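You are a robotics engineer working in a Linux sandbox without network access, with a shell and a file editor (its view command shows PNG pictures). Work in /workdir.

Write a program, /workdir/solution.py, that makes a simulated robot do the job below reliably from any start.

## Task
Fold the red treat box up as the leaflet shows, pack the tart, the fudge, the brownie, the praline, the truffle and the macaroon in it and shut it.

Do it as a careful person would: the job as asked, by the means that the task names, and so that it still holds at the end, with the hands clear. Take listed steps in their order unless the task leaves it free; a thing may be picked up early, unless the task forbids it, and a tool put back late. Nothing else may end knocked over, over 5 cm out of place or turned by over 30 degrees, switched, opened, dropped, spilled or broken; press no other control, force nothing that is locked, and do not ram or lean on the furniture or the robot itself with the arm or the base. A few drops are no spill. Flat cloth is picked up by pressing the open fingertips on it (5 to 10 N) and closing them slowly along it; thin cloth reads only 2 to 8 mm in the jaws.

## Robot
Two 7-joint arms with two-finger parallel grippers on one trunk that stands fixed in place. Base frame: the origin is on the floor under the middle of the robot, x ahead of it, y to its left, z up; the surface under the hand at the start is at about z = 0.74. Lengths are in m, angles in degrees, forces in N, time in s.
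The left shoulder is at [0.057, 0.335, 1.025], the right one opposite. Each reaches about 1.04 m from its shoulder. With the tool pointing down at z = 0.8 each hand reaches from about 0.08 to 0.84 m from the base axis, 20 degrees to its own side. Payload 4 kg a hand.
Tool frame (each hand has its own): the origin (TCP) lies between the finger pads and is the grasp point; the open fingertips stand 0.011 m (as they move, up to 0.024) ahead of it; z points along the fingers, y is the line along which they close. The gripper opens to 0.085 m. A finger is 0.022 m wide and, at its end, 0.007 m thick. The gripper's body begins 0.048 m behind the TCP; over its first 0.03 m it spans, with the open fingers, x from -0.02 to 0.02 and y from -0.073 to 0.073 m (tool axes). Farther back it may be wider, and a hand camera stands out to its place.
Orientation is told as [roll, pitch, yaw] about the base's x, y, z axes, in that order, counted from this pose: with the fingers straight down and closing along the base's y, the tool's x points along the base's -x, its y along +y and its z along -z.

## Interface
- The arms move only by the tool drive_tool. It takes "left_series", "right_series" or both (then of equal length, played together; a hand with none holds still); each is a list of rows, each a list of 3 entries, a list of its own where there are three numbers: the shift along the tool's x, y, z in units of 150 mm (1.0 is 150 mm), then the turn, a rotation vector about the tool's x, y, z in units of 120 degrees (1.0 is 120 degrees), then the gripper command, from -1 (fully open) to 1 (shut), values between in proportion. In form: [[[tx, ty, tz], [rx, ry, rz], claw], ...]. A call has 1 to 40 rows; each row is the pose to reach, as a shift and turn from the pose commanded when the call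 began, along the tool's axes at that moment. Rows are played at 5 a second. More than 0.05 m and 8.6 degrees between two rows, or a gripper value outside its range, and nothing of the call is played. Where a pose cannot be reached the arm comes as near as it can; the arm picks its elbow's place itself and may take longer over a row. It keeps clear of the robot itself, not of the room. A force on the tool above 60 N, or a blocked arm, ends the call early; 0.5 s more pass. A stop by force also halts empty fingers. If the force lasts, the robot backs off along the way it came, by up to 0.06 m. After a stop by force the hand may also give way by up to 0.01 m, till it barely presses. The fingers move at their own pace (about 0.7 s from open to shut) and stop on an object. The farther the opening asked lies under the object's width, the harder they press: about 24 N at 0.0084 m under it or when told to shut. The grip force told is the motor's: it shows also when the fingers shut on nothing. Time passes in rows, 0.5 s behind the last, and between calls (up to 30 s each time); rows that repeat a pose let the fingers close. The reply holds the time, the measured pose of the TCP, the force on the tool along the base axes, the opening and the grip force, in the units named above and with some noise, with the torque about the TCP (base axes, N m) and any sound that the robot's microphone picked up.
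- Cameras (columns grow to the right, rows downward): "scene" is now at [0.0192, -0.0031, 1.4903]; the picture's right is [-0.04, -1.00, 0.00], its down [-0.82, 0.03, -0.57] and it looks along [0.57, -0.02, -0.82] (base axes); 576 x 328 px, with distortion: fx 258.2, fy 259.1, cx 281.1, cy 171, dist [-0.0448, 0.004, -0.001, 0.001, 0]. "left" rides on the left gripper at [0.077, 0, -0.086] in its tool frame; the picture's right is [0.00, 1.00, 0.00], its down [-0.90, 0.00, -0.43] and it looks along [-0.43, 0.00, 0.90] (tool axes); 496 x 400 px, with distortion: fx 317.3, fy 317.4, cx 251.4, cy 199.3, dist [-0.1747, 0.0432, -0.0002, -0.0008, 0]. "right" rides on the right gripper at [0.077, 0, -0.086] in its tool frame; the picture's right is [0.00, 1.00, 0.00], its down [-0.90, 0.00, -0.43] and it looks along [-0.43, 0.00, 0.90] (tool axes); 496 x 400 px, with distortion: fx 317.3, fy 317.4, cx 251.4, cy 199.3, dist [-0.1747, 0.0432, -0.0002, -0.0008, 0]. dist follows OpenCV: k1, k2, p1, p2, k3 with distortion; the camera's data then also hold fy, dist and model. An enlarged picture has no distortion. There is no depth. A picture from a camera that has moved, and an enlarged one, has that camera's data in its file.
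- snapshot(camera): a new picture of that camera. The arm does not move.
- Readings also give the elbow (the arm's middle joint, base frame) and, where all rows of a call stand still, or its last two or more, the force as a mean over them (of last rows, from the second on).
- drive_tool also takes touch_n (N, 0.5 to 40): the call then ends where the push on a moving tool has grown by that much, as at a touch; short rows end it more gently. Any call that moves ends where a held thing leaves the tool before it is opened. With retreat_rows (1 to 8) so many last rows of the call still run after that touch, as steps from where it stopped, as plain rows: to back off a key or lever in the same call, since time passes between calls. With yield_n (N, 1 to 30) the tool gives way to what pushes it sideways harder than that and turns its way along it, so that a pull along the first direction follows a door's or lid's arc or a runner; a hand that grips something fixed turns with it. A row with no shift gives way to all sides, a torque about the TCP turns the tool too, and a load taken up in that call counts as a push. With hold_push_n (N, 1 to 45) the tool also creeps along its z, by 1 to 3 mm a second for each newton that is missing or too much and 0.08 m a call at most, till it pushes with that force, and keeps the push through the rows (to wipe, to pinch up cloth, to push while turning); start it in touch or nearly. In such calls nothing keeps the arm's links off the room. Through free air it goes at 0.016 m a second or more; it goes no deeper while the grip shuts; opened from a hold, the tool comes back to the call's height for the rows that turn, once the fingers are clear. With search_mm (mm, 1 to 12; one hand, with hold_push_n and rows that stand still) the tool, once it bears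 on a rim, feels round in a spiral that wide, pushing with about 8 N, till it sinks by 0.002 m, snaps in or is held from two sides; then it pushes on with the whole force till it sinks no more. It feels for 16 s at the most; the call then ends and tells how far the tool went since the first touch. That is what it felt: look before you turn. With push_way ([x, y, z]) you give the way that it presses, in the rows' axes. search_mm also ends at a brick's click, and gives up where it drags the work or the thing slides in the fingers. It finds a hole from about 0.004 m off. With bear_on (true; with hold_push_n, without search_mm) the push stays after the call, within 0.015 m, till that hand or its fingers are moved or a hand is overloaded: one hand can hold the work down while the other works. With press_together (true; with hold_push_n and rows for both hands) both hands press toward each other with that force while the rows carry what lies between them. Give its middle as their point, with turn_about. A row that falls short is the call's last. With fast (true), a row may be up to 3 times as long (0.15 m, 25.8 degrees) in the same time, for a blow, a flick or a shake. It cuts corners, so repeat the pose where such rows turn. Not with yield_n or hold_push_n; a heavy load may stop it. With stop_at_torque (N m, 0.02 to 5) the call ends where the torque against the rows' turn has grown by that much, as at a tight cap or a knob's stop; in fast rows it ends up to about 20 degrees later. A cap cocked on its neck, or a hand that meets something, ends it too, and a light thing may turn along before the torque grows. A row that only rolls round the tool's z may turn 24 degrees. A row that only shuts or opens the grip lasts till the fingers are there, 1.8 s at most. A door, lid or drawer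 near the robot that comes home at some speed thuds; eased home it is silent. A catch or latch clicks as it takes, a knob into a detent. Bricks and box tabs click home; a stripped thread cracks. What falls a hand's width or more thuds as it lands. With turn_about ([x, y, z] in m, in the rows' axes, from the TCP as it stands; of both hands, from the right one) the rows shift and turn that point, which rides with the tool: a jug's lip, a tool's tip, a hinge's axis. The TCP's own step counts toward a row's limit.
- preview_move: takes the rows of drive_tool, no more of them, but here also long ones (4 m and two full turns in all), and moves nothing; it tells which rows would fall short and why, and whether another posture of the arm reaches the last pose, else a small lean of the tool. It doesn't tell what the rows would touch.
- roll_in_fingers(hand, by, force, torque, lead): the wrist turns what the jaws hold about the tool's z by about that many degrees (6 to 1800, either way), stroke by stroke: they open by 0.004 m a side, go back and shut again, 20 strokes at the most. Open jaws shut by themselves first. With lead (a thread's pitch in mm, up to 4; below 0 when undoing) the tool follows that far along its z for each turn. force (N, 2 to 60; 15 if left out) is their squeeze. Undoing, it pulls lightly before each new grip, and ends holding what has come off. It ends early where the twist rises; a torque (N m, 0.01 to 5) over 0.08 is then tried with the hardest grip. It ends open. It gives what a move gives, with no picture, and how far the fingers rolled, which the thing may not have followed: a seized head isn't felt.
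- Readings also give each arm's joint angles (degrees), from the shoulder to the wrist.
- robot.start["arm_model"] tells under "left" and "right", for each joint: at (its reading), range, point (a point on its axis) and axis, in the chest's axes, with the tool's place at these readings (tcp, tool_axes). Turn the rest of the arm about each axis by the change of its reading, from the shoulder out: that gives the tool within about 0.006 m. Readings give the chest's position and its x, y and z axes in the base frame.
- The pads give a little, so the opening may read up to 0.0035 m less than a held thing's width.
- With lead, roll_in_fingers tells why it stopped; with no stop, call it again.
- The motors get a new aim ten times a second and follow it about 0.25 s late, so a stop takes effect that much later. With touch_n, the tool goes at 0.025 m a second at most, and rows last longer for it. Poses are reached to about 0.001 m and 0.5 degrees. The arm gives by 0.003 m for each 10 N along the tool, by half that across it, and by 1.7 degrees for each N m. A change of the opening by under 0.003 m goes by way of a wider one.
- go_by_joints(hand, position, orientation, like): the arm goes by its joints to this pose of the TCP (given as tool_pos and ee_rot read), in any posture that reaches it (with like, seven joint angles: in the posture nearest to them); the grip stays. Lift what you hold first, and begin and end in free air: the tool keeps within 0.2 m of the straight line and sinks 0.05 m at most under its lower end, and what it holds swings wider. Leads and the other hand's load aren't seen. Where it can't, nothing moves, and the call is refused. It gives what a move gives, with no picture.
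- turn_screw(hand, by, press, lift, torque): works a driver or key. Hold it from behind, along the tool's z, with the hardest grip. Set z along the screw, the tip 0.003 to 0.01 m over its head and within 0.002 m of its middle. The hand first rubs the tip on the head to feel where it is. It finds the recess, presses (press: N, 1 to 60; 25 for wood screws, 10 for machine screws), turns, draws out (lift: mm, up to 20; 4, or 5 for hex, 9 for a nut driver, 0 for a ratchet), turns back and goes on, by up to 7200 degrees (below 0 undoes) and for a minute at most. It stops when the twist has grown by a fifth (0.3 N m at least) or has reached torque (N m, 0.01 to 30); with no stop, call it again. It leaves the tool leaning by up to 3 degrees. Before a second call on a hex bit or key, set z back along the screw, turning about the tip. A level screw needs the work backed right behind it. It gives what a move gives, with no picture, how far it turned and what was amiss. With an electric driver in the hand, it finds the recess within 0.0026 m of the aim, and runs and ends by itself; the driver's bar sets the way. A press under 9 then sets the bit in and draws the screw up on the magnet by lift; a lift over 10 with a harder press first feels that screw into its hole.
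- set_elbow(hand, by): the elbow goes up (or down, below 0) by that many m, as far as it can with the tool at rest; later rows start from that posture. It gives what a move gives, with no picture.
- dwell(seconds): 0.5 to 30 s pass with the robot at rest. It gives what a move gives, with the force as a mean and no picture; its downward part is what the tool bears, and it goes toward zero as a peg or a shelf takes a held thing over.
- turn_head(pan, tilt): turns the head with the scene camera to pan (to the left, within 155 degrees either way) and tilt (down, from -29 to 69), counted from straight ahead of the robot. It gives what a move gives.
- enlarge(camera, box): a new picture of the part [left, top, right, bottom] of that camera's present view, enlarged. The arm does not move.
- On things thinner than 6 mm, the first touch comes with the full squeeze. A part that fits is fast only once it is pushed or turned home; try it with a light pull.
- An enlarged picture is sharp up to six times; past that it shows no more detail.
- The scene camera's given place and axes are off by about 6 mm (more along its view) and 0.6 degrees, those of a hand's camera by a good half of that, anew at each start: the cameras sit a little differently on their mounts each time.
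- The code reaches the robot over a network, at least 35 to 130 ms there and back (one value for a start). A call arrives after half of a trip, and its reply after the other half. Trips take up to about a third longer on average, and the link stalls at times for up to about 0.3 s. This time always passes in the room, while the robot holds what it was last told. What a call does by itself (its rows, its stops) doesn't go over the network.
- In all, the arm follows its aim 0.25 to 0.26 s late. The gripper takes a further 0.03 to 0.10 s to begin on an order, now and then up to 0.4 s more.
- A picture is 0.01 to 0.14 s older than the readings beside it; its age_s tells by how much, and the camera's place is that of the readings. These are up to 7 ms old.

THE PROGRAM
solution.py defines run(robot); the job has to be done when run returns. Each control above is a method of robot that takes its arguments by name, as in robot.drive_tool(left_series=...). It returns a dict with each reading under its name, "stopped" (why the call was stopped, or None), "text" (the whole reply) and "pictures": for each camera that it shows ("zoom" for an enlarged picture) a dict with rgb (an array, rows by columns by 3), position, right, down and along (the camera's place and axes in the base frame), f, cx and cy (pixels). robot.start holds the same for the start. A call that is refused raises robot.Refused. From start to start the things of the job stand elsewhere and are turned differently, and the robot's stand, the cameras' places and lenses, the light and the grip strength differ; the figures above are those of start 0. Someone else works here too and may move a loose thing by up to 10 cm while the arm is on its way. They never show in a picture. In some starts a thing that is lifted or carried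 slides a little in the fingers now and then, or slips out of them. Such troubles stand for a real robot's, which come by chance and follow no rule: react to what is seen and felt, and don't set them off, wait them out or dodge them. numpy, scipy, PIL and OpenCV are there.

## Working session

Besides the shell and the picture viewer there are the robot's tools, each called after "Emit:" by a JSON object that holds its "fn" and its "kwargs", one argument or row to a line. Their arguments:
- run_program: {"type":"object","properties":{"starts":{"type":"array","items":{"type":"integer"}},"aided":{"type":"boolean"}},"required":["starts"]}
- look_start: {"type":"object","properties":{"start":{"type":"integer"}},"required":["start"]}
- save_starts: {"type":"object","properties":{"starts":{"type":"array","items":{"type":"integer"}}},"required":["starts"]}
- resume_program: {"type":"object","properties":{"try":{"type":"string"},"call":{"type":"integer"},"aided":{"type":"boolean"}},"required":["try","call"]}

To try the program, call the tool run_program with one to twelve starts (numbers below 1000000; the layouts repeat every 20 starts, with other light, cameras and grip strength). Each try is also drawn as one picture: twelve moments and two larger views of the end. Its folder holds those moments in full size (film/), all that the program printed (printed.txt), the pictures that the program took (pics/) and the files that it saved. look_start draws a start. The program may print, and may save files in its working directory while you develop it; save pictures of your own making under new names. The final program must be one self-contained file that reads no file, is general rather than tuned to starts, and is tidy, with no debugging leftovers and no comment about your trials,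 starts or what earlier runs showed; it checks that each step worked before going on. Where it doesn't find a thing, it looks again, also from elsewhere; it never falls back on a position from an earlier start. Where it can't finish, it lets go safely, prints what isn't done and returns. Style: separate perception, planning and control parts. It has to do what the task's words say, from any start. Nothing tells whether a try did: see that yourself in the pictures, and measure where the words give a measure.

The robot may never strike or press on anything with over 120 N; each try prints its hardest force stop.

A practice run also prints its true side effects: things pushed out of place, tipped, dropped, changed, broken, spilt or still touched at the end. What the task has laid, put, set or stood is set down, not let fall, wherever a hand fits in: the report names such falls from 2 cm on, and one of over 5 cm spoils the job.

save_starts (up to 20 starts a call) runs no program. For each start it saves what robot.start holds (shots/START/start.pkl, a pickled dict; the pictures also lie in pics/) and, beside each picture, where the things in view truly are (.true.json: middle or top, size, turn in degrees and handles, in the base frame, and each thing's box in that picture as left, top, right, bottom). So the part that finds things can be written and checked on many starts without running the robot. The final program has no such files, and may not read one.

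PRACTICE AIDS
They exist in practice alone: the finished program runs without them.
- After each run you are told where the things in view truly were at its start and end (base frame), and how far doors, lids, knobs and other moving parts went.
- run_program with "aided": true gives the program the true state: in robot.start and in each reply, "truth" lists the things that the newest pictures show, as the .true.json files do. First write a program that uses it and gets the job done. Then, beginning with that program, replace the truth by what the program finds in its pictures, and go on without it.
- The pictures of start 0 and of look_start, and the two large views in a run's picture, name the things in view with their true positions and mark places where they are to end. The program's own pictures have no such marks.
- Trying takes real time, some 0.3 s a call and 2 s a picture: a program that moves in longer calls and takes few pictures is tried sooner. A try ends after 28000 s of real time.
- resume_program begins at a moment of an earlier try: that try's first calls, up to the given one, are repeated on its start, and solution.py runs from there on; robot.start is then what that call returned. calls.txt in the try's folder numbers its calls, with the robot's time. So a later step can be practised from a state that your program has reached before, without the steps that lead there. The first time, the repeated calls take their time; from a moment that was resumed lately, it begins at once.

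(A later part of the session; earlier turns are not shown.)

View /workdir/runs/050_start4/film.png

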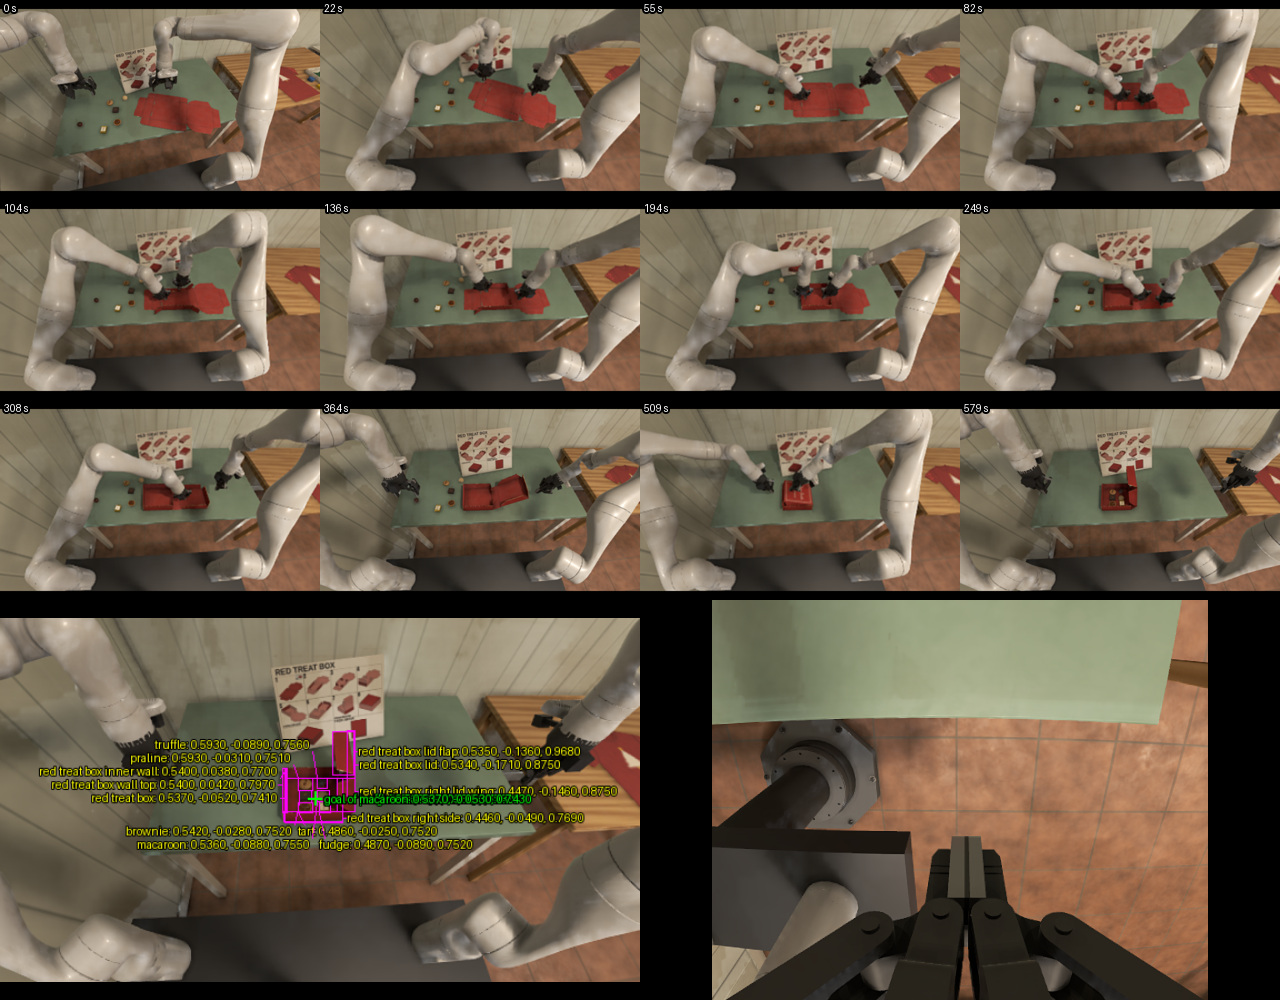

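```bash
cd /workdir; sed -n '/STEP fold_ears/,/STEP fold_front/p' runs/050_start8/log.txt | grep -E '^SV' | cut -c1-200;  sed -n '/STEP raise_back/,/STEP pack/p' runs/050_start8/log.txt | cut -c1-200 | head -48
```

```text
SV9 #90 moved(-0,0,0.0) err(-0,-1,0.3) fbe=80/82 ffe=-39 fs=89 nbe=-40? nfe=-43 ns=97 ag 0.80/416 pics 2 cpu 1.4
SV10 #94 moved(1,0,-0.0) err(-1,-1,0.3) fbe=82? ffe=-39 fs=87 nbe=79 nfe=-42 ns=90 ag 0.81/361 pics 2 cpu 1.3
SV11 #101 moved(-0,0,0.1) err(-1,-1,0.2) fbe=81 ffe=-39? fs=89 nbe=80 nfe=-43? ns=91 ag 0.79/438 pics 2 cpu 0.5
SV12 #103 moved(1,0,-0.1) err(-1,-2,0.3) fbe=81 ffe=-41? fs=88 nbe=79 nfe=-44? ns=90 ag 0.85/288 pics 1 cpu 0.3
SV13 #109 moved(-1,0,0.1) err(-1,-2,0.2) fbe=81 ffe=89/86 fs=88 nbe=79 nfe=-43? ns=91 ag 0.78/427 pics 2 cpu 1.1
SV14 #113 moved(0,0,-0.0) err(-1,-1,0.2) fbe=81 ffe=89/86 fs=92 nbe=79 nfe=-43? ns=91 ag 0.81/422 pics 2 cpu 0.5
SV15 #117 moved(-0,-0,0.1) err(-0,-1,0.1) fbe=81 ffe=90? fs=91 nbe=80 nfe=86/84 ns=90 ag 0.74/339 pics 2 cpu 1.1
STEP raise_back #209 t330 at 518,-73,740 1.4 J 34,63,-29,71,35,23,-72 -18,36,-4,95,3,49,-77
  press #210 t332 L(1,-198,5)F(3,1,9) R(-0,-382,85)F(-0,0,0) | fbe=82 fwg=89 flap=83 nbe=80 ns=90 nwg=91 box(-3,-1,-0)
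  press #211 t334 L(1,-198,5)F(-0,-0,5) R(0,-382,85)F(0,-0,-1) | fbe=82 fwg=89 flap=83 nbe=80 ns=90 nwg=91 box(-3,-1,-0)
  press #212 t335 L(1,-199,6)F(1,-0,2) R(0,-383,85)F(0,-0,0) | fbe=82 fwg=89 flap=83 nbe=80 ns=90 nwg=91 box(-3,-1,-0)
  let_go #213 t336 L(4,-198,91)F(0,1,-0) R(0,-383,85)F(-0,-0,0) | fbe=82 fs=90 fwg=89 flap=83 nbe=80 nwg=91 box(-3,-1,-0)
  hold #214 t338 L(-1,20,87)F(-0,-0,-0) R(0,-382,85)F(-1,-1,-2) | ffe=90 fs=90 flap=83 fw=90 iw=98 nfe=90 ns=90 wt=82 box(-3,-1,-0)
SV26 #216 moved(-0,-1,-0.0) err(-2,0,-0.4) fbe=81? ffe=90 fs=92 fwg=89? flap=84 fw=90 iw=98 nbe=82? nfe=93/90 ns=90 nwg=91? wt=82 ag 0.87/387 pics 2 cpu 0.5
  hold #217 t340 L(1,19,5)F(-0,0,0) R(1,-381,85)F(-0,0,0) | ffe=90 fs=90 flap=83 fw=90 iw=98 nfe=90 ns=90 wt=82 box(-2,0,-0)
SV27 #218 moved(0,0,-0.0) err(-2,0,-0.3) fbe=82? ffe=90 fs=90 fwg=89? flap=84 fw=90 iw=98 nbe=81? nfe=93/90 ns=90 nwg=91? wt=82 ag 0.86/292 pics 1 cpu 0.4
  press #219 t342 L(-0,20,3)F(2,1,12) R(1,-382,85)F(-0,-0,-0) | ffe=90 fs=90 flap=83 fw=90 iw=98 nfe=90 ns=90 wt=82 box(-2,0,-0)
  press #220 t343 L(-0,20,3)F(1,-0,18) R(1,-381,85)F(1,1,-0) | ffe=90 fs=90 flap=83 fw=90 iw=98 nfe=90 ns=90 wt=82 box(-2,0,-0)
  bear #221 t344 L(-0,20,3)F(1,2,19) R(1,-381,85)F(-0,1,-0) | ffe=90 fs=90 flap=83 fw=90 iw=98 nfe=90 ns=90 wt=82 box(-2,0,-0)
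  lift_by_flap #222 t348 L(-0,20,3)F(0,1,20) R(2,-339,29)F(-0,0,-1)w40.1g0 | ffe=90 fs=90 flap=83 fw=90 iw=98 nfe=90 ns=90 wt=82 box(-2,0,-0)
  lift_by_flap #223 t349 L(-0,20,3)F(1,1,19) R(-0,-337,22)F(1,-0,0)w3.2g37 | ffe=90 fs=90 flap=82 fw=90 iw=98 nfe=90 ns=90 wt=82 box(-2,0,-0)
  lift_by_flap #224 t352 L(-1,20,3)F(1,-0,22) R(-2,-201,219)F(3,-1,-1)w2.9g36 | ffe=90 fs=89 flap=69 fw=90 iw=98 nfe=90 ns=89 wt=82 box(-2,0,-0)
  lift_by_flap #225 t356 L(-1,20,2)F(0,-1,20) R(-2,-201,219)F(2,-0,0)w2.9g36 | ffe=90 fs=89 flap=69 fw=90 iw=98 nfe=90 ns=89 wt=82 box(-2,0,-0)
  lift_by_flap #226 t358 L(-0,20,2)F(1,-1,21) R(1,-295,140)F(-2,-2,0)w3.1g36 | ffe=90 fs=89 flap=76 fw=90 iw=98 nfe=90 ns=89 wt=82 box(-2,0,1)
  lift_by_flap #227 t360 L(-0,20,2)F(0,-0,20) R(-1,-277,180)F(1,-1,-0)w39.8g0 | ffe=90 fs=89 flap=76 fw=90 iw=98 nfe=90 ns=89 wt=82 box(-2,0,1)
  lift_by_flap #228 t363 L(-0,20,2)F(1,-0,21) R(0,-390,122)F(0,-0,0) | ffe=90 fs=89 flap=76 fw=90 iw=98 nfe=90 ns=89 wt=82 box(-2,0,1)
SV28 #230 moved(0,0,0.2) err(-3,0,0.5) bw=12? fbe=81? ffe=90 fs=89 fwg=89? flap=77 fw=90 iw=98 lid=6? nbe=81? nfe=93/90 ns=88 nwg=91? wt=82 ag 0.84/343 pics 2 cpu 1.3
  get_behind_lid #231 t366 L(-0,20,2)F(1,-1,20) R(-1,-390,119)F(0,-1,0) | ffe=90 fs=89 flap=76 fw=90 iw=98 nfe=90 ns=89 wt=82 box(-3,0,1)
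  raise_back #232 t368 L(-0,20,2)F(1,-1,21) R(0,-365,20)F(0,-0,-1) | ffe=90 fs=89 flap=76 fw=90 iw=98 nfe=90 ns=89 wt=82 box(-3,0,1)
  raise_back #233 t370 L(-0,20,2)F(1,0,22) R(3,-92,218)F(-0,-1,0) | ffe=90 fs=89 flap=76 fw=90 iw=98 nfe=90 ns=89 wt=82 box(-3,0,1)
  raise_back #234 t374 L(-0,20,2)F(1,1,22) R(2,-92,217)F(0,-1,0) | ffe=90 fs=89 flap=76 fw=90 iw=98 nfe=90 ns=89 wt=82 box(-3,0,1)
  raise_back #235 t377 L(-0,20,3)F(2,-1,19) R(-1,-391,62)F(-0,-0,0) | fbe=82 ffe=90 fs=89 fw=90 iw=98 nfe=90 ns=89 wt=82 box(-3,0,1)
SV29 #237 moved(0,-0,0.1) err(-3,0,0.4) bw=19? fbe=81 ffe=90 fs=89 fwg=88? flap=76? fw=90 iw=99 lid=20? nbe=81? nfe=93/90 ns=88 nwg=91? wt=82 ag 0.89/304 pics 2 cpu 1.4
FAIL try Failure('the back wall does not stay raised') raise_back:1473 J 13,57,-37,86,30,37,-57 -42,54,-13,78,-19,71,-47
  press #238 t380 L(-1,20,3)F(-2,1,5) R(-2,-391,61)F(-0,1,-1) | fbe=82 ffe=90 fs=89 fw=90 iw=98 nfe=90 ns=89 wt=82 box(-3,0,0)
  press #239 t382 L(-1,20,3)F(2,0,2) R(-2,-391,61)F(0,0,-0) | fbe=82 ffe=90 fs=89 fw=90 iw=98 nfe=90 ns=89 wt=82 box(-3,0,0)
  withdraw #240 t384 L(-1,27,270)F(-1,-0,-0) R(-2,-391,61)F(-0,1,-0) | ffe=90 fwg=89 flap=76 fw=90 iw=98 lid=18 nwg=91 wt=82 box(-3,0,0)
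  withdraw #241 t386 L(-109,371,272)F(0,1,0) R(-2,-391,61)F(-1,-1,1) | bw=21 fbe=82 fwg=89 flap=76 lid=18 nbe=81 nwg=91 wt=82 box(-3,0,0)
  withdraw #242 t388 L(-108,370,272)F(-1,0,-0) R(-1,-415,269)F(-0,1,-0) | fwg=89 flap=76 fw=90 iw=98 lid=18 nfe=90 nwg=91 wt=82 box(-3,0,0)
  withdraw #243 t392 L(-108,370,272)F(-0,0,0) R(-173,-467,270)F(1,0,0) | fwg=89 flap=76 fw=90 iw=98 lid=18 nfe=90 nwg=91 wt=82 box(-3,0,0)
  look_from #244 t395 L(80,158,279)F(0,-1,-0)w85.4g0 R(-173,-467,270)F(1,-0,1) | ffe=90 fs=89 flap=76 fw=90 iw=98 nfe=90 nwg=91 wt=82 box(-3,0,0)
SV30 #247 moved(-2,0,0.0) err(-1,-0,0.4) bw=23? fbe=81? ffe=90 fs=89 fwg=89? flap=77 fw=91 iw=99 lid=16? nbe=80? nfe=93/90 ns=90? nwg=91 wt=82 ag 0.82/456 pics 2 cpu 2.5
  let_go #248 t399 L(82,158,277)F(0,1,-0)w85.4g0 R(-171,-468,270)F(0,0,0) | ffe=90 fs=89 flap=76 fw=90 iw=98 nfe=90 nwg=91 wt=82 box(-1,-0,0)
  hold #249 t401 L(0,24,87)F(-0,0,-0) R(-171,-468,270)F(1,0,1) | fbe=82 ffe=90 fs=89 fw=90 iw=98 nfe=90 ns=89 wt=82 box(-1,-0,0)
SV31 #251 moved(1,-1,-0.0) err(-2,0,0.5) bw=22? fbe=81 ffe=90 fs=91/89 fwg=89? flap=77? fw=90 iw=99 lid=18? nbe=82? nfe=93/90 ns=89 nwg=91? wt=83 ag 0.83/372 pics 2 cpu 0.5
  hold #252 t403 L(2,20,4)F(0,0,0) R(-172,-467,270)F(-1,0,-0) | fbe=82 ffe=90 fs=89 fw=90 iw=98 nfe=90 ns=89 wt=82 box(-2,0,0)
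SV32 #253 moved(0,0,0.1) err(-2,0,0.4) bw=20? fbe=82 ffe=90 fs=89 fwg=88? flap=77? fw=90 iw=99 lid=19? nbe=82? nfe=93/90 ns=88 nwg=91? wt=83 ag 0.84/276 pics 1 cpu 0.4
  press #254 t405 L(1,20,3)F(1,1,12) R(-173,-467,270)F(-0,-0,0) | fbe=82 ffe=90 fs=89 fw=90 iw=98 nfe=90 ns=89 wt=82 box(-2,0,0)
  press #255 t406 L(1,20,3)F(3,-1,17) R(-173,-467,270)F(0,-0,1) | fbe=82 ffe=90 fs=89 fw=90 iw=98 nfe=90 ns=89 wt=82 box(-2,0,0)
  press #256 t408 L(1,20,3)F(-1,-1,21) R(-173,-467,270)F(0,-0,-0) | fbe=82 ffe=90 fs=89 fw=90 iw=98 nfe=90 ns=89 wt=82 box(-2,0,0)
  bear #257 t408 L(1,20,3)F(-0,0,21) R(-173,-467,270)F(-0,-0,-1) | fbe=82 ffe=90 fs=89 fw=90 iw=98 nfe=90 ns=89 wt=82 box(-2,0,0)
  get_behind_lid #258 t412 L(1,20,3)F(-0,-1,19) R(-0,-394,116)F(0,-0,-0) | ffe=90 fs=89 flap=76 fw=90 iw=98 nfe=90 ns=89 wt=82 box(-2,0,0)
  raise_back #259 t413 L(1,20,3)F(0,-1,20) R(1,-363,23)F(1,-1,0) | fbe=82 ffe=90 fs=89 fw=90 iw=98 nfe=90 ns=89 wt=82 box(-2,0,0)
  raise_back #260 t416 L(1,20,3)F(1,-1,20) R(4,-93,214)F(-1,-1,-0) | ffe=90 fs=89 flap=76 fw=90 iw=98 lid=46 nfe=90 wt=82 box(-2,0,0)
  raise_back #261 t420 L(1,20,3)F(-1,-0,19) R(4,-93,214)F(0,0,0) | ffe=90 fs=89 flap=76 fw=90 iw=98 lid=46 nfe=90 wt=82 box(-2,0,0)
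```

```bash
cd /workdir; head -20 runs/050_start11/log.txt | cut -c1-200; ls runs/050_start11/pics | head -30; cat src/c_perception.py | sed -n 1,270p
```

```text
STEP find_blank #0 t0 at 500,-150,740 0.0 J -12,21,-30,92,11,70,159 4,36,-37,77,22,74,139
  find_blank #1 t6 L(-21,406,251)F(0,-0,1)w85.3g0 R(-140,-400,283)F(-1,1,-0)w85.5g0 |  box(-31,-60,1)
  find_blank #2 t15 L(-100,441,283)F(0,0,1)w85.3g0 R(-140,-400,283)F(0,-1,0)w85.5g0 |  box(-31,-60,1)
  find_blank #3 t16 L(-100,441,283)F(0,0,-0)w85.3g0 R(-140,-400,283)F(2,0,-0)w85.5g0 |  box(-31,-60,1)
  look_over_blank #7 t21 L(1,119,221)F(-1,-0,-1) R(-0,-190,221)F(0,-1,-1) |  box(-0,3,-0)
  look_over_blank #10 t24 L(-2,120,130)F(1,0,-0) R(-0,-192,130)F(-0,-0,-1) |  box(-0,3,-0)
  look_over_blank #13 t26 L(-2,120,131)F(0,-0,-0) R(-1,-191,18)F(-0,-0,1) |  box(-0,3,-0)
  touch #14 t28 L(-1,120,130)F(-1,-0,-1) R(-1,-191,3)F(-0,1,1) |  box(-0,3,-0) stopped in row 1 (right hand): the force on the tool changed by as much as was asked; the commanded pose now lies on the 
  withdraw #15 t31 L(-2,122,268)F(1,0,-0) R(-1,-192,3)F(0,1,0) |  box(-0,3,-0)
  withdraw #16 t34 L(-60,502,271)F(1,-2,1) R(-1,-192,3)F(-0,-0,-0) |  box(-0,3,-0)
  withdraw #17 t36 L(-60,502,271)F(0,-0,1) R(0,-190,271)F(0,0,-0) |  box(-0,3,-0)
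  withdraw #18 t39 L(-60,502,271)F(-1,0,-1) R(-115,-334,270)F(0,-0,-0) |  box(-0,3,-0)
  find_blank #19 t40 L(-60,502,271)F(0,1,-0) R(-115,-334,270)F(0,0,0) |  box(-0,3,-0)
  look_over_blank #23 t45 L(2,120,222)F(-1,0,-0) R(-0,-191,219)F(-0,-1,0) |  box(-2,5,-0)
  look_over_blank #26 t49 L(-1,120,129)F(1,0,1) R(-1,-190,132)F(0,-0,-0) |  box(-2,5,-0)
  look_over_blank #29 t51 L(-1,120,129)F(0,0,-1) R(2,-189,21)F(-1,1,1) |  box(-2,5,-0)
  touch #30 t53 L(-1,120,129)F(-0,-0,0) R(1,-189,3)F(1,0,0) |  box(-2,5,-0) stopped in row 1 (right hand): the force on the tool changed by as much as was asked; the commanded pose now lies on the row
  withdraw #31 t56 L(0,120,269)F(1,-0,0) R(1,-189,3)F(1,-0,2) |  box(-2,5,-0)
  withdraw #32 t59 L(-63,507,268)F(-1,-0,0) R(1,-189,3)F(-0,-0,4) |  box(-2,5,-0)
  withdraw #33 t61 L(-63,507,268)F(-0,-1,0) R(1,-189,270)F(-0,0,0) |  box(-3,5,-0)
000_left.json
000_left.png
000_right.json
000_right.png
000_scene.json
000_scene.png
006_scene.json
006_scene.png
007_zoom.json
007_zoom.png
008_zoom.json
008_zoom.png
010_left.json
010_left.png
011_right.json
011_right.png
014_left.json
014_left.png
015_right.json
015_right.png
025_scene.json
025_scene.png
026_zoom.json
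026_zoom.png
027_zoom.json
027_zoom.png
029_left.json
029_left.png
030_right.json
030_right.png
# ======================================================================================
# Perception
# ======================================================================================

CAMERA_SPREAD = {"scene": (0.007, 0.7), "left": (0.004, 0.4), "right": (0.004, 0.4)}  # m, degrees
PROBE = 1.6  # pixels to either side of an edge at which its two colours are read
WORST_MISFIT = 3.4


def sample(image, pixels, outside=0.0):
    flat = np.asarray(pixels, np.float32).reshape(-1, pixels.shape[-2], 2)
    values = cv2.remap(image, flat[..., 0], flat[..., 1], cv2.INTER_LINEAR, borderValue=outside)
    return values.reshape(pixels.shape[:-1] + image.shape[2:])


class View:
    """A picture, its camera, and the balls that stand for the arms in it."""

    def __init__(self, camera, picture, arms, error):
        self.camera, self.picture, self.arms = camera, picture, arms
        self.rgb = cv2.GaussianBlur(picture["rgb"].astype(np.float32), (0, 0), 0.6)
        red, green = self.rgb[..., 0], self.rgb[..., 1]
        self.redness, self.red_light = (red - green) / (red + green + 12), red - 1.1 * green
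        self.size = vec(*self.rgb.shape[1::-1])
        self.focal = vec(picture["f"], picture.get("fy", picture["f"]))
        self.centre = vec(picture["cx"], picture["cy"])
        self.distortion = np.asarray(picture.get("dist", np.zeros(5)), float)
        self.mount(error)

    def mount(self, error):
        """Correct the camera's told place by a shift and a turn in its own axes."""
        told = np.array([self.picture[key] for key in ("right", "down", "along")]).T
        self.eye = np.array(self.picture["position"]) + told @ error[:3]
        self.axes = told @ cv2.Rodrigues(np.radians(error[3:]))[0]

    def project(self, points):
        local = (points - self.eye) @ self.axes
        plane = np.clip(local[..., :2] / np.maximum(local[..., 2:], 1e-3), -1.5, 1.5)
        (k1, k2, p1, p2, k3), x, y = self.distortion, plane[..., 0], plane[..., 1]
        r2 = x * x + y * y
        skew = np.stack([2 * p1 * x * y + p2 * (r2 + 2 * x * x), p1 * (r2 + 2 * y * y) + 2 * p2 * x * y], axis=-1)
        return (plane * (1 + r2 * (k1 + r2 * (k2 + r2 * k3)))[..., None] + skew) * self.focal + self.centre

    def shows(self, points, margin=4):
        """Which points lie in the picture and are not hidden by an arm."""
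        pixels = self.project(points)
        shown = np.all((pixels > margin) & (pixels < self.size - 1 - margin), axis=-1)
        rays = points - self.eye
        depth = np.linalg.norm(rays, axis=-1)
        for *middle, radius in self.arms:
            to_ball = np.array(middle) - self.eye
            if norm(to_ball) > radius * 1.1:
                along = rays @ to_ball / depth
                shown &= (to_ball @ to_ball - along ** 2 > radius ** 2) | (along < 0) | (along > depth + radius)
        return shown


class Edges:
    """The points on the rims of some panels at which a view should show red beside another colour."""

    def __init__(self, view, box, names):
        self.view = view
        owner = np.concatenate([[name] * len(PANELS[name].rim) for name in names])
        flat = np.vstack([PANELS[name].rim for name in names])
        points = np.vstack([box.point(name, PANELS[name].rim) for name in names])
        ways = np.vstack([PANELS[name].rim_way @ box.places[name][0].T for name in names])
        rays = points - view.eye
        across = np.cross(rays, ways)
        slant = np.linalg.norm(across, axis=1) / np.linalg.norm(rays, axis=1)
        across *= (PROBE / view.focal[0] / np.maximum(slant, 1e-6))[:, None]
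        (met_a, red_a), (met_b, red_b) = (box.cast(view.eye, rays + side * across) for side in (-0.05, 0.05))
        across *= np.where(red_a, 1, -1)[:, None]
        keep = (red_a != red_b) & ((met_a == owner) | (met_b == owner)) & (slant > 0.3) & view.shows(points)
        keep[keep] = box.cast(view.eye, (rays - 2.2 * across)[keep])[1] & ~box.cast(view.eye, (rays + 1.3 * across)[keep])[1]
        self.owner, self.flat, self.pixels = owner[keep], flat[keep], view.project(points[keep])
        run = view.project(points[keep] + ways[keep] * 0.001) - self.pixels
        normal = run[:, ::-1] * vec(1, -1) / np.linalg.norm(run, axis=1)[:, None]
        outward = view.project(points[keep] + across[keep]) - self.pixels
        self.normal = normal * np.sign(np.sum(normal * outward, axis=1))[:, None]
        self.pixel_size = np.linalg.norm(rays[keep], axis=1) / view.focal[0]

    def __len__(self):
        return len(self.pixels)

    def _profile(self, image, offsets):
        return sample(image, self.pixels[:, None] + self.normal[:, None] * offsets[:, None])

    def _contrast(self, offsets):
        inside, outside = (self._profile(self.view.redness, offsets + side) for side in (-PROBE, PROBE))
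        return np.clip((inside - 0.22) / 0.1, 0, 1) * np.clip((inside - outside - 0.04) / 0.14, 0, 1)

    def agreement(self):
        """For each point, from 0 to 1, how well the picture shows such an edge just there."""
        return self._contrast(np.zeros(1))[:, 0] if len(self) else np.zeros(0)

    def find(self, reach):
        """Keep the points that have an edge within reach (m), and note how far off it lies."""
        if not len(self):
            return self
        span = np.maximum(reach / self.pixel_size, 2.0)
        offsets = np.arange(-np.ceil(span.max()) - 1, np.ceil(span.max()) + 1.1, 0.5)
        drop = self._profile(self.view.red_light, offsets - 0.75) - self._profile(self.view.red_light, offsets + 0.75)
        before, here, after = drop[:, :-2], drop[:, 1:-1], drop[:, 2:]
        offsets = offsets[1:-1]
        peak = (here >= before) & (here > after) & (here > 6) & (self._contrast(offsets) > 0.5)
        places = offsets + 0.25 * (after - before) / np.maximum(2 * here - before - after, 1e-6)
        places = np.where(peak & (np.abs(offsets) <= span[:, None]), places, np.inf)
        nearest = places[np.arange(len(self)), np.abs(places).argmin(axis=1)]
        keep = np.isfinite(nearest)
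        self.pixels = self.pixels[keep] + self.normal[keep] * nearest[keep, None]
        self.owner, self.flat, self.normal = self.owner[keep], self.flat[keep], self.normal[keep]
        self.pixel_size = self.pixel_size[keep]
        self.groups = {name: self.owner == name for name in np.unique(self.owner)}
        return self

    def misses(self, box):
        """How many pixels each found edge lies off the model."""
        points = np.zeros((len(self), 3))
        for name, chosen in self.groups.items():
            points[chosen] = box.point(name, self.flat[chosen])
        return np.sum((self.pixels - self.view.project(points)) * self.normal, axis=1)


def fit_box(views, box, names, folds=(), errors=None, reaches=(0.008, 0.004, 0.002)):
    """Move the model until the rims of the named panels lie on the edges in the pictures.

    The given folds may turn. With errors (by camera) the cameras' mounts are corrected in it as well.
    """
    cameras = sorted({view.camera for view in views}) if errors is not None else []
    start, values = box, np.zeros(3 + len(folds) + 6 * len(cameras))
    spread = np.concatenate([[0.01, 0.01, 4.0], [4.0] * len(folds)] + [np.repeat(CAMERA_SPREAD[c], 3) for c in cameras])

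    def model(v):
        v = v * spread
        for camera, error in zip(cameras, v[3 + len(folds):].reshape(-1, 6)):
            errors[camera] = error
        for view in views if cameras else []:
            view.mount(errors[view.camera])
        frame = Frame(start.frame.origin + vec(v[0], v[1], 0), start.frame.yaw + v[2])
        return Box(frame, {**start.angles, **{name: start.angles[name] + d for name, d in zip(folds, v[3:])}})

    def residuals(v):
        trial = model(v)
        misses = np.concatenate([edges.misses(trial) for edges in found]) / softness
        return np.append(np.sign(misses) * np.sqrt(np.log1p(misses ** 2)) * softness * 0.6, v)

    for reach in reaches:
        box, softness = model(values), reach / 0.002
        found = [edges for edges in (Edges(view, box, names).find(reach) for view in views) if len(edges)]
        if found:
            values = least_squares(residuals, values, method="lm", diff_step=None, max_nfev=12 * len(values)).x
    return model(values)


def agreement(views, box, names):
    return np.concatenate([Edges(view, box, names).agreement() for view in views])


def search_fold(views, box, family, low, high):
    """The box with the first of these panels at the angle for which the pictures best show their rims."""
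    step = min(1.5, np.degrees(0.0025 / PANELS[family[0]].length))
    trials = [box.folded({family[0]: angle}) for angle in np.arange(low, high + 0.1, step)]
    return max(trials, key=lambda trial: np.sum(agreement(views, trial, family) - 0.35))


class Plan:
    """A view redrawn as seen from straight above, true for what lies at one height."""

    def __init__(self, view, low, high, height, pixel):
        self.low, self.pixel, self.height = vec(*low), pixel, height
        x, y = np.meshgrid(*(np.arange(a, b, pixel) for a, b in zip(low, high)), indexing="ij")
        self.points = points = np.stack([x, y, np.full_like(x, height)], axis=-1)
        pixels = view.project(points)
        self.rgb, self.redness = sample(view.rgb, pixels), sample(view.redness, pixels)
        self.shown = view.shows(points, margin=1)
        self.eye = view.eye

    def cells(self, points):
        """Columns and rows of points given in the base frame."""
        return ((np.asarray(points)[..., :2] - self.low) / self.pixel)[..., ::-1]

    def place(self, cell):
        return np.append(self.low + np.asarray(cell)[::-1] * self.pixel, self.height)

    def at_height(self, points, height):
        """Where the lines of sight through these points pass a height."""
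        rays = points - self.eye
        return self.eye + rays * ((height - self.eye[2]) / np.minimum(rays[..., 2:], -0.02))

    def covered(self, *solids):
        """What convex solids, each told by its corners, cover."""
        mask = np.zeros(self.shown.shape, np.uint8)
        for corners in solids:
            cells = np.round(self.cells(self.at_height(corners, self.height)) * 16).astype(np.int32)
            cv2.fillConvexPoly(mask, cv2.convexHull(cells), 1, shift=4)
        return mask

    def silhouette(self, box):
        return self.covered(*(box.point(name, panel.corners) for name, panel in PANELS.items()))


def grown(mask, cells):
    return cv2.dilate(mask.astype(np.uint8), cv2.getStructuringElement(cv2.MORPH_ELLIPSE, (2 * cells + 1,) * 2)) > 0


def find_box(view, box, reach, swing):
    """Look for the box's red shape within reach (m) and swing (degrees) of where it was."""
    origin, size = box.frame.origin, 0.45
    plan = Plan(view, origin[:2] - reach - size, origin[:2] + reach + size, origin[2], 0.005)
    picture = (np.clip((plan.redness - 0.26) / 0.08, -1, 1) * plan.shown).astype(np.float32)
    rim, best = int(reach / plan.pixel), (-np.inf, box)
    for yaw in wrap(box.frame.yaw + np.arange(-swing, swing, 3.0)):
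        shape = plan.silhouette(Box(Frame(origin, yaw), box.angles))[rim:-rim, rim:-rim]
        template = (2.0 * shape - grown(shape, 5)).astype(np.float32)
        _, score, _, cell = cv2.minMaxLoc(cv2.matchTemplate(picture, template, cv2.TM_CCORR))
        if score > best[0]:
            shift = (vec(*cell[::-1]) - rim) * plan.pixel
            best = (score, Box(Frame(origin + vec(*shift, 0), yaw), box.angles))
    return best[1]


class Table:
    """The table top as the scene camera shows it: where it ends, and what stands on it."""

    def __init__(self, view, box):
        self.plan = plan = Plan(view, (0.1, -0.95), (1.05, 0.65), box.frame.origin[2], 0.005)
        card = plan.silhouette(box)
        beside = -plan.redness[grown(card, 8) & ~grown(card, 2) & plan.shown]
        green = plan.shown & (-plan.redness > np.percentile(beside, 60) - 0.05)
        broad = cv2.morphologyEx((green | grown(card, 2)).astype(np.uint8), cv2.MORPH_OPEN, np.ones((9, 9)))
        labels = cv2.connectedComponents(broad)[1]
        whole = green & (labels == np.bincount(labels[card > 0]).argmax())
        self.top = cv2.fillConvexPoly(np.zeros_like(card), cv2.convexHull(cv2.findNonZero(whole.astype(np.uint8))), 1) > 0
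        self.free = self.top & (green | grown(card, 2))

    def _depth(self, mask, points):
        inside, outside = (cv2.distanceTransform(m.astype(np.uint8), cv2.DIST_L2, 5) for m in (mask, ~mask))
        depth = (inside - outside - np.where(mask, 0.5, -0.5)).astype(np.float32) * self.plan.pixel
        return sample(depth, self.plan.cells(points), outside=-0.2)

    def room(self, points):
        """How far points are from anything but the box, or from the table's edge; below 0 where they are not clear."""
        return self._depth(self.free, points)

    def support(self, points):
        """How far points lie inside the table's edge."""
        return self._depth(self.top, points)


def tint(rgb):
    """Lightness, red over green and green over blue, all as logarithms."""
    red, green, blue = np.moveaxis(np.log(rgb + 6.0), -1, 0)
    return np.stack([(red + green + blue) / 3, red - green, green - blue], axis=-1)


def hull(points):
    """The outline round points of a plan in mm, its area and its middle."""
    outline = cv2.convexHull((points[:, :2] * 1000).astype(np.float32))
    moments = cv2.moments(outline)
    return outline, moments["m00"], vec(moments["m10"], moments["m01"], 0) / moments["m00"] / 1000


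class Blob:
    """A patch in a plan that is neither table nor card."""

    def __init__(self, plan, mask, colour):
        self.plan, self.tint = plan, colour
        self.outline, self.area, middle = hull(plan.points[mask])
        self.middle = middle + UP * plan.height
        self.fullness = min(1.0, mask.sum() * (plan.pixel * 1000) ** 2 / self.area / 1.03)
```

```bash
cd /workdir; sed -n '271,406p' src/c_perception.py; cat src/b_model.py
```

```text
    def as_treat(self, treat, box):
        """How badly the patch fits a treat, and where that would stand."""
        def seen_at(place):
            return hull(self.plan.at_height(place.point(treat.shape), self.plan.height))

        def overlap(place):
            outline, area, _ = seen_at(place)
            common = cv2.intersectConvexConvex(outline, self.outline)[0]
            return common / (area + self.area - common)

        foot = vec(*self.middle[:2], box.frame.origin[2] + CARD * box.encloses(self.middle))
        foot += (self.middle - seen_at(Frame(foot, 0))[2]) * (1, 1, 0)
        place = max((Frame(foot, yaw) for yaw in ([0] if treat.is_round else range(0, 180, 3))), key=overlap)
        return norm((self.tint - treat.tint) / (0.3, 0.1, 0.15)) + 7 * (1 - overlap(place) * self.fullness), place


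def strangeness(plan, card, bare):
    """How far each cell's colour is from the table's and the card's, 1 being clearly apart; and the table's tint."""
    tints = tint(plan.rgb)
    ground = np.median(tints[bare], axis=0)
    around = cv2.medianBlur((np.where(bare, tints[..., 0], ground[0]) * 40).astype(np.uint8), 61) / 40
    from_table = np.maximum.reduce([(tints[..., 0] - np.maximum(around, ground[0])) / 0.26,
                                    (tints[..., 1] - ground[1]) / 0.13, (tints[..., 2] - ground[2]) / 0.26])
    reds = tints[plan.shown & card & (plan.redness > 0.3)]
    red = np.median(reds, axis=0) if len(reds) > 200 else ground + (0, 1.1, 0)
    from_card = np.maximum((red[1] - tints[..., 1]) / 0.33, (tints[..., 2] - red[2]) / 0.55)
    return np.minimum(np.where(grown(~card, 4), from_table, 9), np.where(grown(card, 4), from_card, 9)), ground


def find_blobs(view, box, table, middle, reach, known):
    """Patches of a treat's size on the table or in the box, within reach (m) of a point, apart from known treats."""
    plan = Plan(view, middle[:2] - reach, middle[:2] + reach, box.frame.origin[2] + 0.011, 0.0015)
    card, support = plan.silhouette(box) > 0, table.support(plan.points)
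    seen = plan.shown & (support > 0)
    bare = seen & ~grown(card, 6) & (plan.redness < 0.06)
    if bare.sum() < 200:
        return []
    strange, ground = strangeness(plan, card, bare)
    seen &= plan.covered(*(place.point(TREATS[name].shape) for name, place in known.items())) == 0
    blobs = []
    for level in (0.75, 1.0, 1.5):
        mask = (seen & (strange > level)).astype(np.uint8)
        for hole in cv2.findContours(mask, cv2.RETR_LIST, cv2.CHAIN_APPROX_SIMPLE)[0]:
            if cv2.contourArea(hole) * plan.pixel ** 2 < 0.002:
                cv2.drawContours(mask, [hole], 0, 1, cv2.FILLED)
        count, labels = cv2.connectedComponents(grown(~grown(mask == 0, 4), 4).astype(np.uint8))
        for patch in (labels == label for label in range(1, count)):
            whole = plan.shown[grown(patch, 2)].all() and patch[1:-1, 1:-1].sum() == patch.sum()
            alone = support[patch].mean() > 0.015 and np.median(strange[grown(patch, 6) & ~grown(patch, 2)]) < 0.7
            if whole and alone and 0.0003 < patch.sum() * plan.pixel ** 2 < 0.004:
                blobs.append(Blob(plan, grown(patch, 1) & (mask > 0), tint(plan.rgb[~grown(~patch, 2)].mean(axis=0)) - ground))
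    return blobs


def name_blobs(blobs, expected, box):
    """Where the treats stand that these patches can be; expected gives the last place of each, or None."""
    fits, found = [], {}
    for blob in blobs:
        for name, last in expected.items():
            misfit, place = blob.as_treat(TREATS[name], box)
            fits.append((misfit - 1.5 * (last is not None and norm(last.origin - place.origin) < 0.025), name, place))
    for misfit, name, place in sorted(fits, key=lambda fit: fit[0]):
        if misfit < WORST_MISFIT and name not in found and all(norm(place.origin - taken.origin) > 0.025 for taken in found.values()):
            found[name] = place
    return found


def red_beyond(view, box):
    """The area (m2) of card that a view shows close round the model's outline, but outside it."""
    plan = Plan(view, box.frame.origin[:2] - 0.25, box.frame.origin[:2] + 0.25, box.frame.origin[2], 0.001)
    card = plan.silhouette(box)
    return np.sum(grown(card, 25) & ~grown(card, 4) & plan.shown & (plan.redness > 0.26)) * plan.pixel ** 2


class Eyes:
    """Takes pictures and keeps track of the box in them."""

    def __init__(self, robot, hands):
        self.robot, self.hands = robot, hands
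        self.errors = {camera: np.zeros(6) for camera in CAMERA_SPREAD}
        self.wide = None

    def snap(self, camera):
        picture = self.robot.snapshot(camera=camera)["pictures"][camera]
        view = View(camera, picture, self.hands.balls(), self.errors[camera])
        self.wide = view if camera == "scene" else self.wide
        return view

    def zoom(self, points, margin=9):
        pixels = self.wide.project(points)
        low = np.clip(pixels.min(axis=0) - margin, 0, self.wide.size - 40)
        high = np.clip(pixels.max(axis=0) + margin, low + 40, self.wide.size)
        picture = self.robot.enlarge(camera="scene", box=[int(v) for v in (*low, *high)])["pictures"]["zoom"]
        return View("scene", picture, self.hands.balls(), self.errors["scene"])

    def zoom_on(self, box):
        return self.zoom(np.vstack([box.point(name, panel.corners) for name, panel in PANELS.items()]))

    @staticmethod
    def _steady(views, box, names, reaches):
        """The box fitted by the named panels, and whether the pictures bear it out."""
        box = fit_box(views, box, names, [name for name in names if box.angles[name]], reaches=reaches)
        marks = agreement(views, box, names)
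        return box, marks.sum() > 25 and marks.mean() > 0.6

    def locate(self, box, names, reach):
        """Search the table for the box."""
        box = find_box(self.snap("scene"), box, reach, 60)
        box, sure = self._steady([self.zoom_on(box)], box, names, (0.016, 0.008, 0.004, 0.002))
        if not sure:
            raise Failure("the box is not to be seen")
        return box

    def calibrate(self, views, box):
        """Find the cameras' true mounts from several views of the flat blank."""
        errors = dict(self.errors)
        box = fit_box(views, box, list(PANELS), errors=errors, reaches=(0.02, 0.012, 0.008, 0.004, 0.002, 0.002))
        if min(np.mean(np.append(agreement([view], box, list(PANELS)), 0)) for view in views) < 0.6:
            raise Failure("the cameras do not agree on where the blank is")
        self.errors = errors
        self.wide.mount(errors["scene"])
        return box

    def survey(self, box, search, hands=()):
        """The box as it is now; search gives the range of angles of each panel that may have moved."""
        steady = [name for name in PANELS if name not in with_offspring(search)]
        views = [self.zoom_on(box)] + [self.snap(hand) for hand in hands]
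        fitted, sure = self._steady(views, box, steady, (0.008, 0.004, 0.002))
        if not sure:
            fitted = self.locate(box, steady, 0.2)
            views[0] = self.zoom_on(fitted)
        for name, (low, high) in search.items():
            fitted = search_fold(views, fitted, with_offspring([name], search), low, high)
        folds = [name for name in PANELS if fitted.angles[name] or name in search]
        return fit_box(views, fitted, list(PANELS), folds, reaches=(0.003, 0.003, 0.002))
# --------------------------------------------------------------------------------------
# The box: stiff panels, told by their corners on the flat blank, that turn about folds
# --------------------------------------------------------------------------------------

CARD = 0.003
HALF_WIDTH, HALF_DEPTH = 0.0915, 0.0965
WALL = 0.0553
EAR_FOLD = 0.0932
LID_FOLD, FLAP_FOLD, WING_FOLD = -0.1518, -0.335, 0.087
SIDES = {-1: "near", 1: "far"}
ENDS = {-1: "back", 1: "front"}


class Panel:
    """A convex piece of card whose first two corners span the fold that joins it to its parent."""

    def __init__(self, parent, corners):
        self.parent = parent
        self.corners = np.array([[x, y, CARD / 2] for x, y in corners])
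        self.runs = np.roll(self.corners, -1, axis=0) - self.corners
        outward = np.array([unit(np.cross(run, UP)) for run in self.runs])
        outward *= np.sign(outward[0] @ (self.corners[0] - self.corners.mean(axis=0)))
        self.out = -outward[0]
        self.length = float(np.max((self.corners - self.corners[0]) @ self.out))
        self.normals = np.vstack([outward, UP, -UP])
        self.offsets = np.append(np.sum(outward * self.corners, axis=1), [CARD, 0.0])
        self.is_cut = np.append(np.arange(len(corners)) > 0, [False, False])
        rim = [(corner + run * t + UP * face, unit(run))
               for corner, run in zip(self.corners, self.runs) if norm(run) > 0.012
               for t in np.linspace(0, 1, int(norm(run) / 0.007) + 2)[1:-1] for face in (-CARD / 2, CARD / 2)]
        self.rim, self.rim_way = map(np.array, zip(*rim))


def symmetric(half):
    """Corners of a panel that lies across the blank's long axis, from those on one side."""
    return [(-half[0][0], half[0][1])] + half + [(-x, y) for x, y in half[:0:-1]]


def cut_blank():
    top = HALF_DEPTH + WALL
    panels = {
        "floor": Panel(None, symmetric([(HALF_WIDTH, -HALF_DEPTH), (HALF_WIDTH, HALF_DEPTH)])),
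        "front wall": Panel("floor", symmetric([(HALF_WIDTH, HALF_DEPTH), (HALF_WIDTH, top)])),
        "wall top": Panel("front wall", symmetric([(0.088, top), (0.088, 0.1583)])),
        "inner wall": Panel("wall top", symmetric([(0.088, 0.1583), (0.086, 0.2097)])),
        "back wall": Panel("floor", symmetric([(HALF_WIDTH, -HALF_DEPTH), (HALF_WIDTH, LID_FOLD)])),
        "lid": Panel("back wall", symmetric([(WING_FOLD, LID_FOLD), (WING_FOLD, FLAP_FOLD)])),
        "flap": Panel("lid", symmetric([(0.082, FLAP_FOLD), (0.070, -0.3815)]))}
    side = [(HALF_WIDTH, -EAR_FOLD), (HALF_WIDTH, EAR_FOLD), (0.146, EAR_FOLD), (0.146, -EAR_FOLD)]
    ear = [(0.094, EAR_FOLD), (0.144, EAR_FOLD), (0.144, 0.134), (0.134, 0.1525), (0.094, 0.1525)]
    tab = [(0.033, 0.2097), (0.067, 0.2097), (0.067, 0.2127), (0.033, 0.2127)]
    wing = [(WING_FOLD, -0.328), (WING_FOLD, -0.156), (0.102, -0.164), (0.121, -0.182), (0.1335, -0.209), (0.1335, -0.31)]
    for sx, name in SIDES.items():
        panels[name + " side"] = Panel("floor", [(sx * x, y) for x, y in side])
        panels[name + " tab"] = Panel("inner wall", [(sx * x, y) for x, y in tab])
        panels[name + " wing"] = Panel("lid", [(sx * x, y) for x, y in wing])
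        for sy, end in ENDS.items():
            panels["%s %s ear" % (name, end)] = Panel(name + " side", [(sx * x, sy * y) for x, y in ear])
    for panel in panels.values():
        if panel.parent and panel.length > CARD * 2:
            parent = panels[panel.parent]
            parent.is_cut &= parent.normals @ panel.out < 0.99
    return panels


PANELS = cut_blank()


def with_offspring(names, apart=()):
    """The named panels and all that they carry, but for those that are set apart and their offspring."""
    family = list(names)
    for name, panel in PANELS.items():
        if panel.parent in family and name not in (*family, *apart):
            family.append(name)
    return family


class Box:
    """Where the box is and how far each panel is folded."""

    def __init__(self, frame, angles=None):
        self.frame, self.angles = frame, angles or dict.fromkeys(PANELS, 0.0)
        self.places = {"floor": (frame.axes, frame.origin)}
        for name, panel in PANELS.items():
            if panel.parent:
                axes, origin = self.places[panel.parent]
                fold, pivot = turn(vec(panel.out[1], -panel.out[0], 0), self.angles[name]), panel.corners[0]
                self.places[name] = (axes @ fold, origin + axes @ (pivot - fold @ pivot))

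    def folded(self, angles):
        return Box(self.frame, {**self.angles, **angles})

    def point(self, name, p):
        """Where points of a panel, told as on the flat blank, are now."""
        axes, origin = self.places[name]
        return origin + np.asarray(p, float) @ axes.T

    def cast(self, eye, rays):
        """For rays from one point: the panel that each meets first ("" for none), and whether on a red face."""
        depth, met, red = np.full(len(rays), np.inf), np.full(len(rays), "", object), np.zeros(len(rays), bool)
        for name, panel in PANELS.items():
            axes, origin = self.places[name]
            normals = panel.normals @ axes.T
            slope = rays @ normals.T + 1e-12
            at = (panel.offsets - normals @ (eye - origin)) / slope
            enters = np.where(slope < 0, at, -np.inf)
            entry = enters.max(axis=1)
            hit = (entry > 0) & (entry < depth) & (entry < np.where(slope > 0, at, np.inf).min(axis=1))
            depth[hit], met[hit], red[hit] = entry[hit], name, ~panel.is_cut[enters[hit].argmax(axis=1)]
        return met, red

    def encloses(self, point):
        return np.abs(self.frame.local(point)[:2]).max() < HALF_WIDTH


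# --------------------------------------------------------------------------------------
# The treats; where one stands is told by a Frame under its middle, x along its length
# --------------------------------------------------------------------------------------


class Treat:
    """A kind of treat.

    size: length, width, height; grip: the opening that holds it gently; tint: its colour beside the table's;
    slot: its place in the box; profile, of a round one: shares of its height, each with the share of its width there.
    """

    def __init__(self, size, grip, tint, slot, profile=None):
        self.size, self.grip, self.tint, self.slot = vec(*size), grip, vec(*tint), vec(*slot, CARD)
        self.width, self.height = size[1:]
        self.is_round = profile is not None
        around = np.arange(0, 360, 22.5) if self.is_round else np.arange(45, 360, 90)
        ring = np.stack([cosd(around), sind(around), 0 * around], axis=1)
        self.outline = (ring if self.is_round else np.sign(ring)) * self.size / 2
        self.shape = np.vstack([self.outline * wide + UP * self.height * high for high, wide in profile or ((0, 1), (1, 1))])

    def distance(self, place, points):
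        """How far points are from the treat."""
        x, y, z = np.moveaxis(np.abs(place.local(points)), -1, 0)
        half = self.size / 2
        return np.maximum(np.hypot(x, y) - half[0] if self.is_round else np.maximum(x - half[0], y - half[1]), z - self.height)


TREATS = {
    "tart": Treat((0.048, 0.047, 0.018), 0.0395, (-0.55, 0.5, 0.25), (-0.053, 0.024), ((0, 0.75), (0.9, 1))),
    "fudge": Treat((0.048, 0.034, 0.018), 0.0295, (0.33, 0.17, 0.1), (-0.053, -0.035)),
    "brownie": Treat((0.042, 0.042, 0.018), 0.034, (-0.7, 0.32, -0.01), (0.0, 0.027)),
    "praline": Treat((0.048, 0.047, 0.017), 0.0425, (-0.05, 0.385, 0.255), (0.053, 0.024), ((0, 0.85), (0.5, 1), (0.85, 0.85))),
    "truffle": Treat((0.033, 0.032, 0.026), 0.028, (-0.75, 0.38, 0.03), (0.053, -0.035),
                     ((0, 0.7), (0.55, 1), (0.8, 0.75), (1, 0.2))),
    "macaroon": Treat((0.041, 0.040, 0.025), 0.036, (0.2, 0.26, 0.15), (0.0, -0.034),
                      ((0, 0.8), (0.25, 1), (0.7, 1), (1, 0.55)))}
```

```bash
cd /workdir; python3 - <<'E'
from PIL import Image
d='runs/050_start11/pics/'
ims=[Image.open(d+n+'.png').convert('RGB') for n in ['006_scene','008_zoom','010_left','011_right','014_left','015_right']]
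W=Image.new('RGB',(1500,900))
for i,m in enumerate(ims):
    m.thumbnail((500,450)); W.paste(m,((i%3)*500,(i//3)*450))
W.save('my/m1.png')
E
```

```text
(no output)
```

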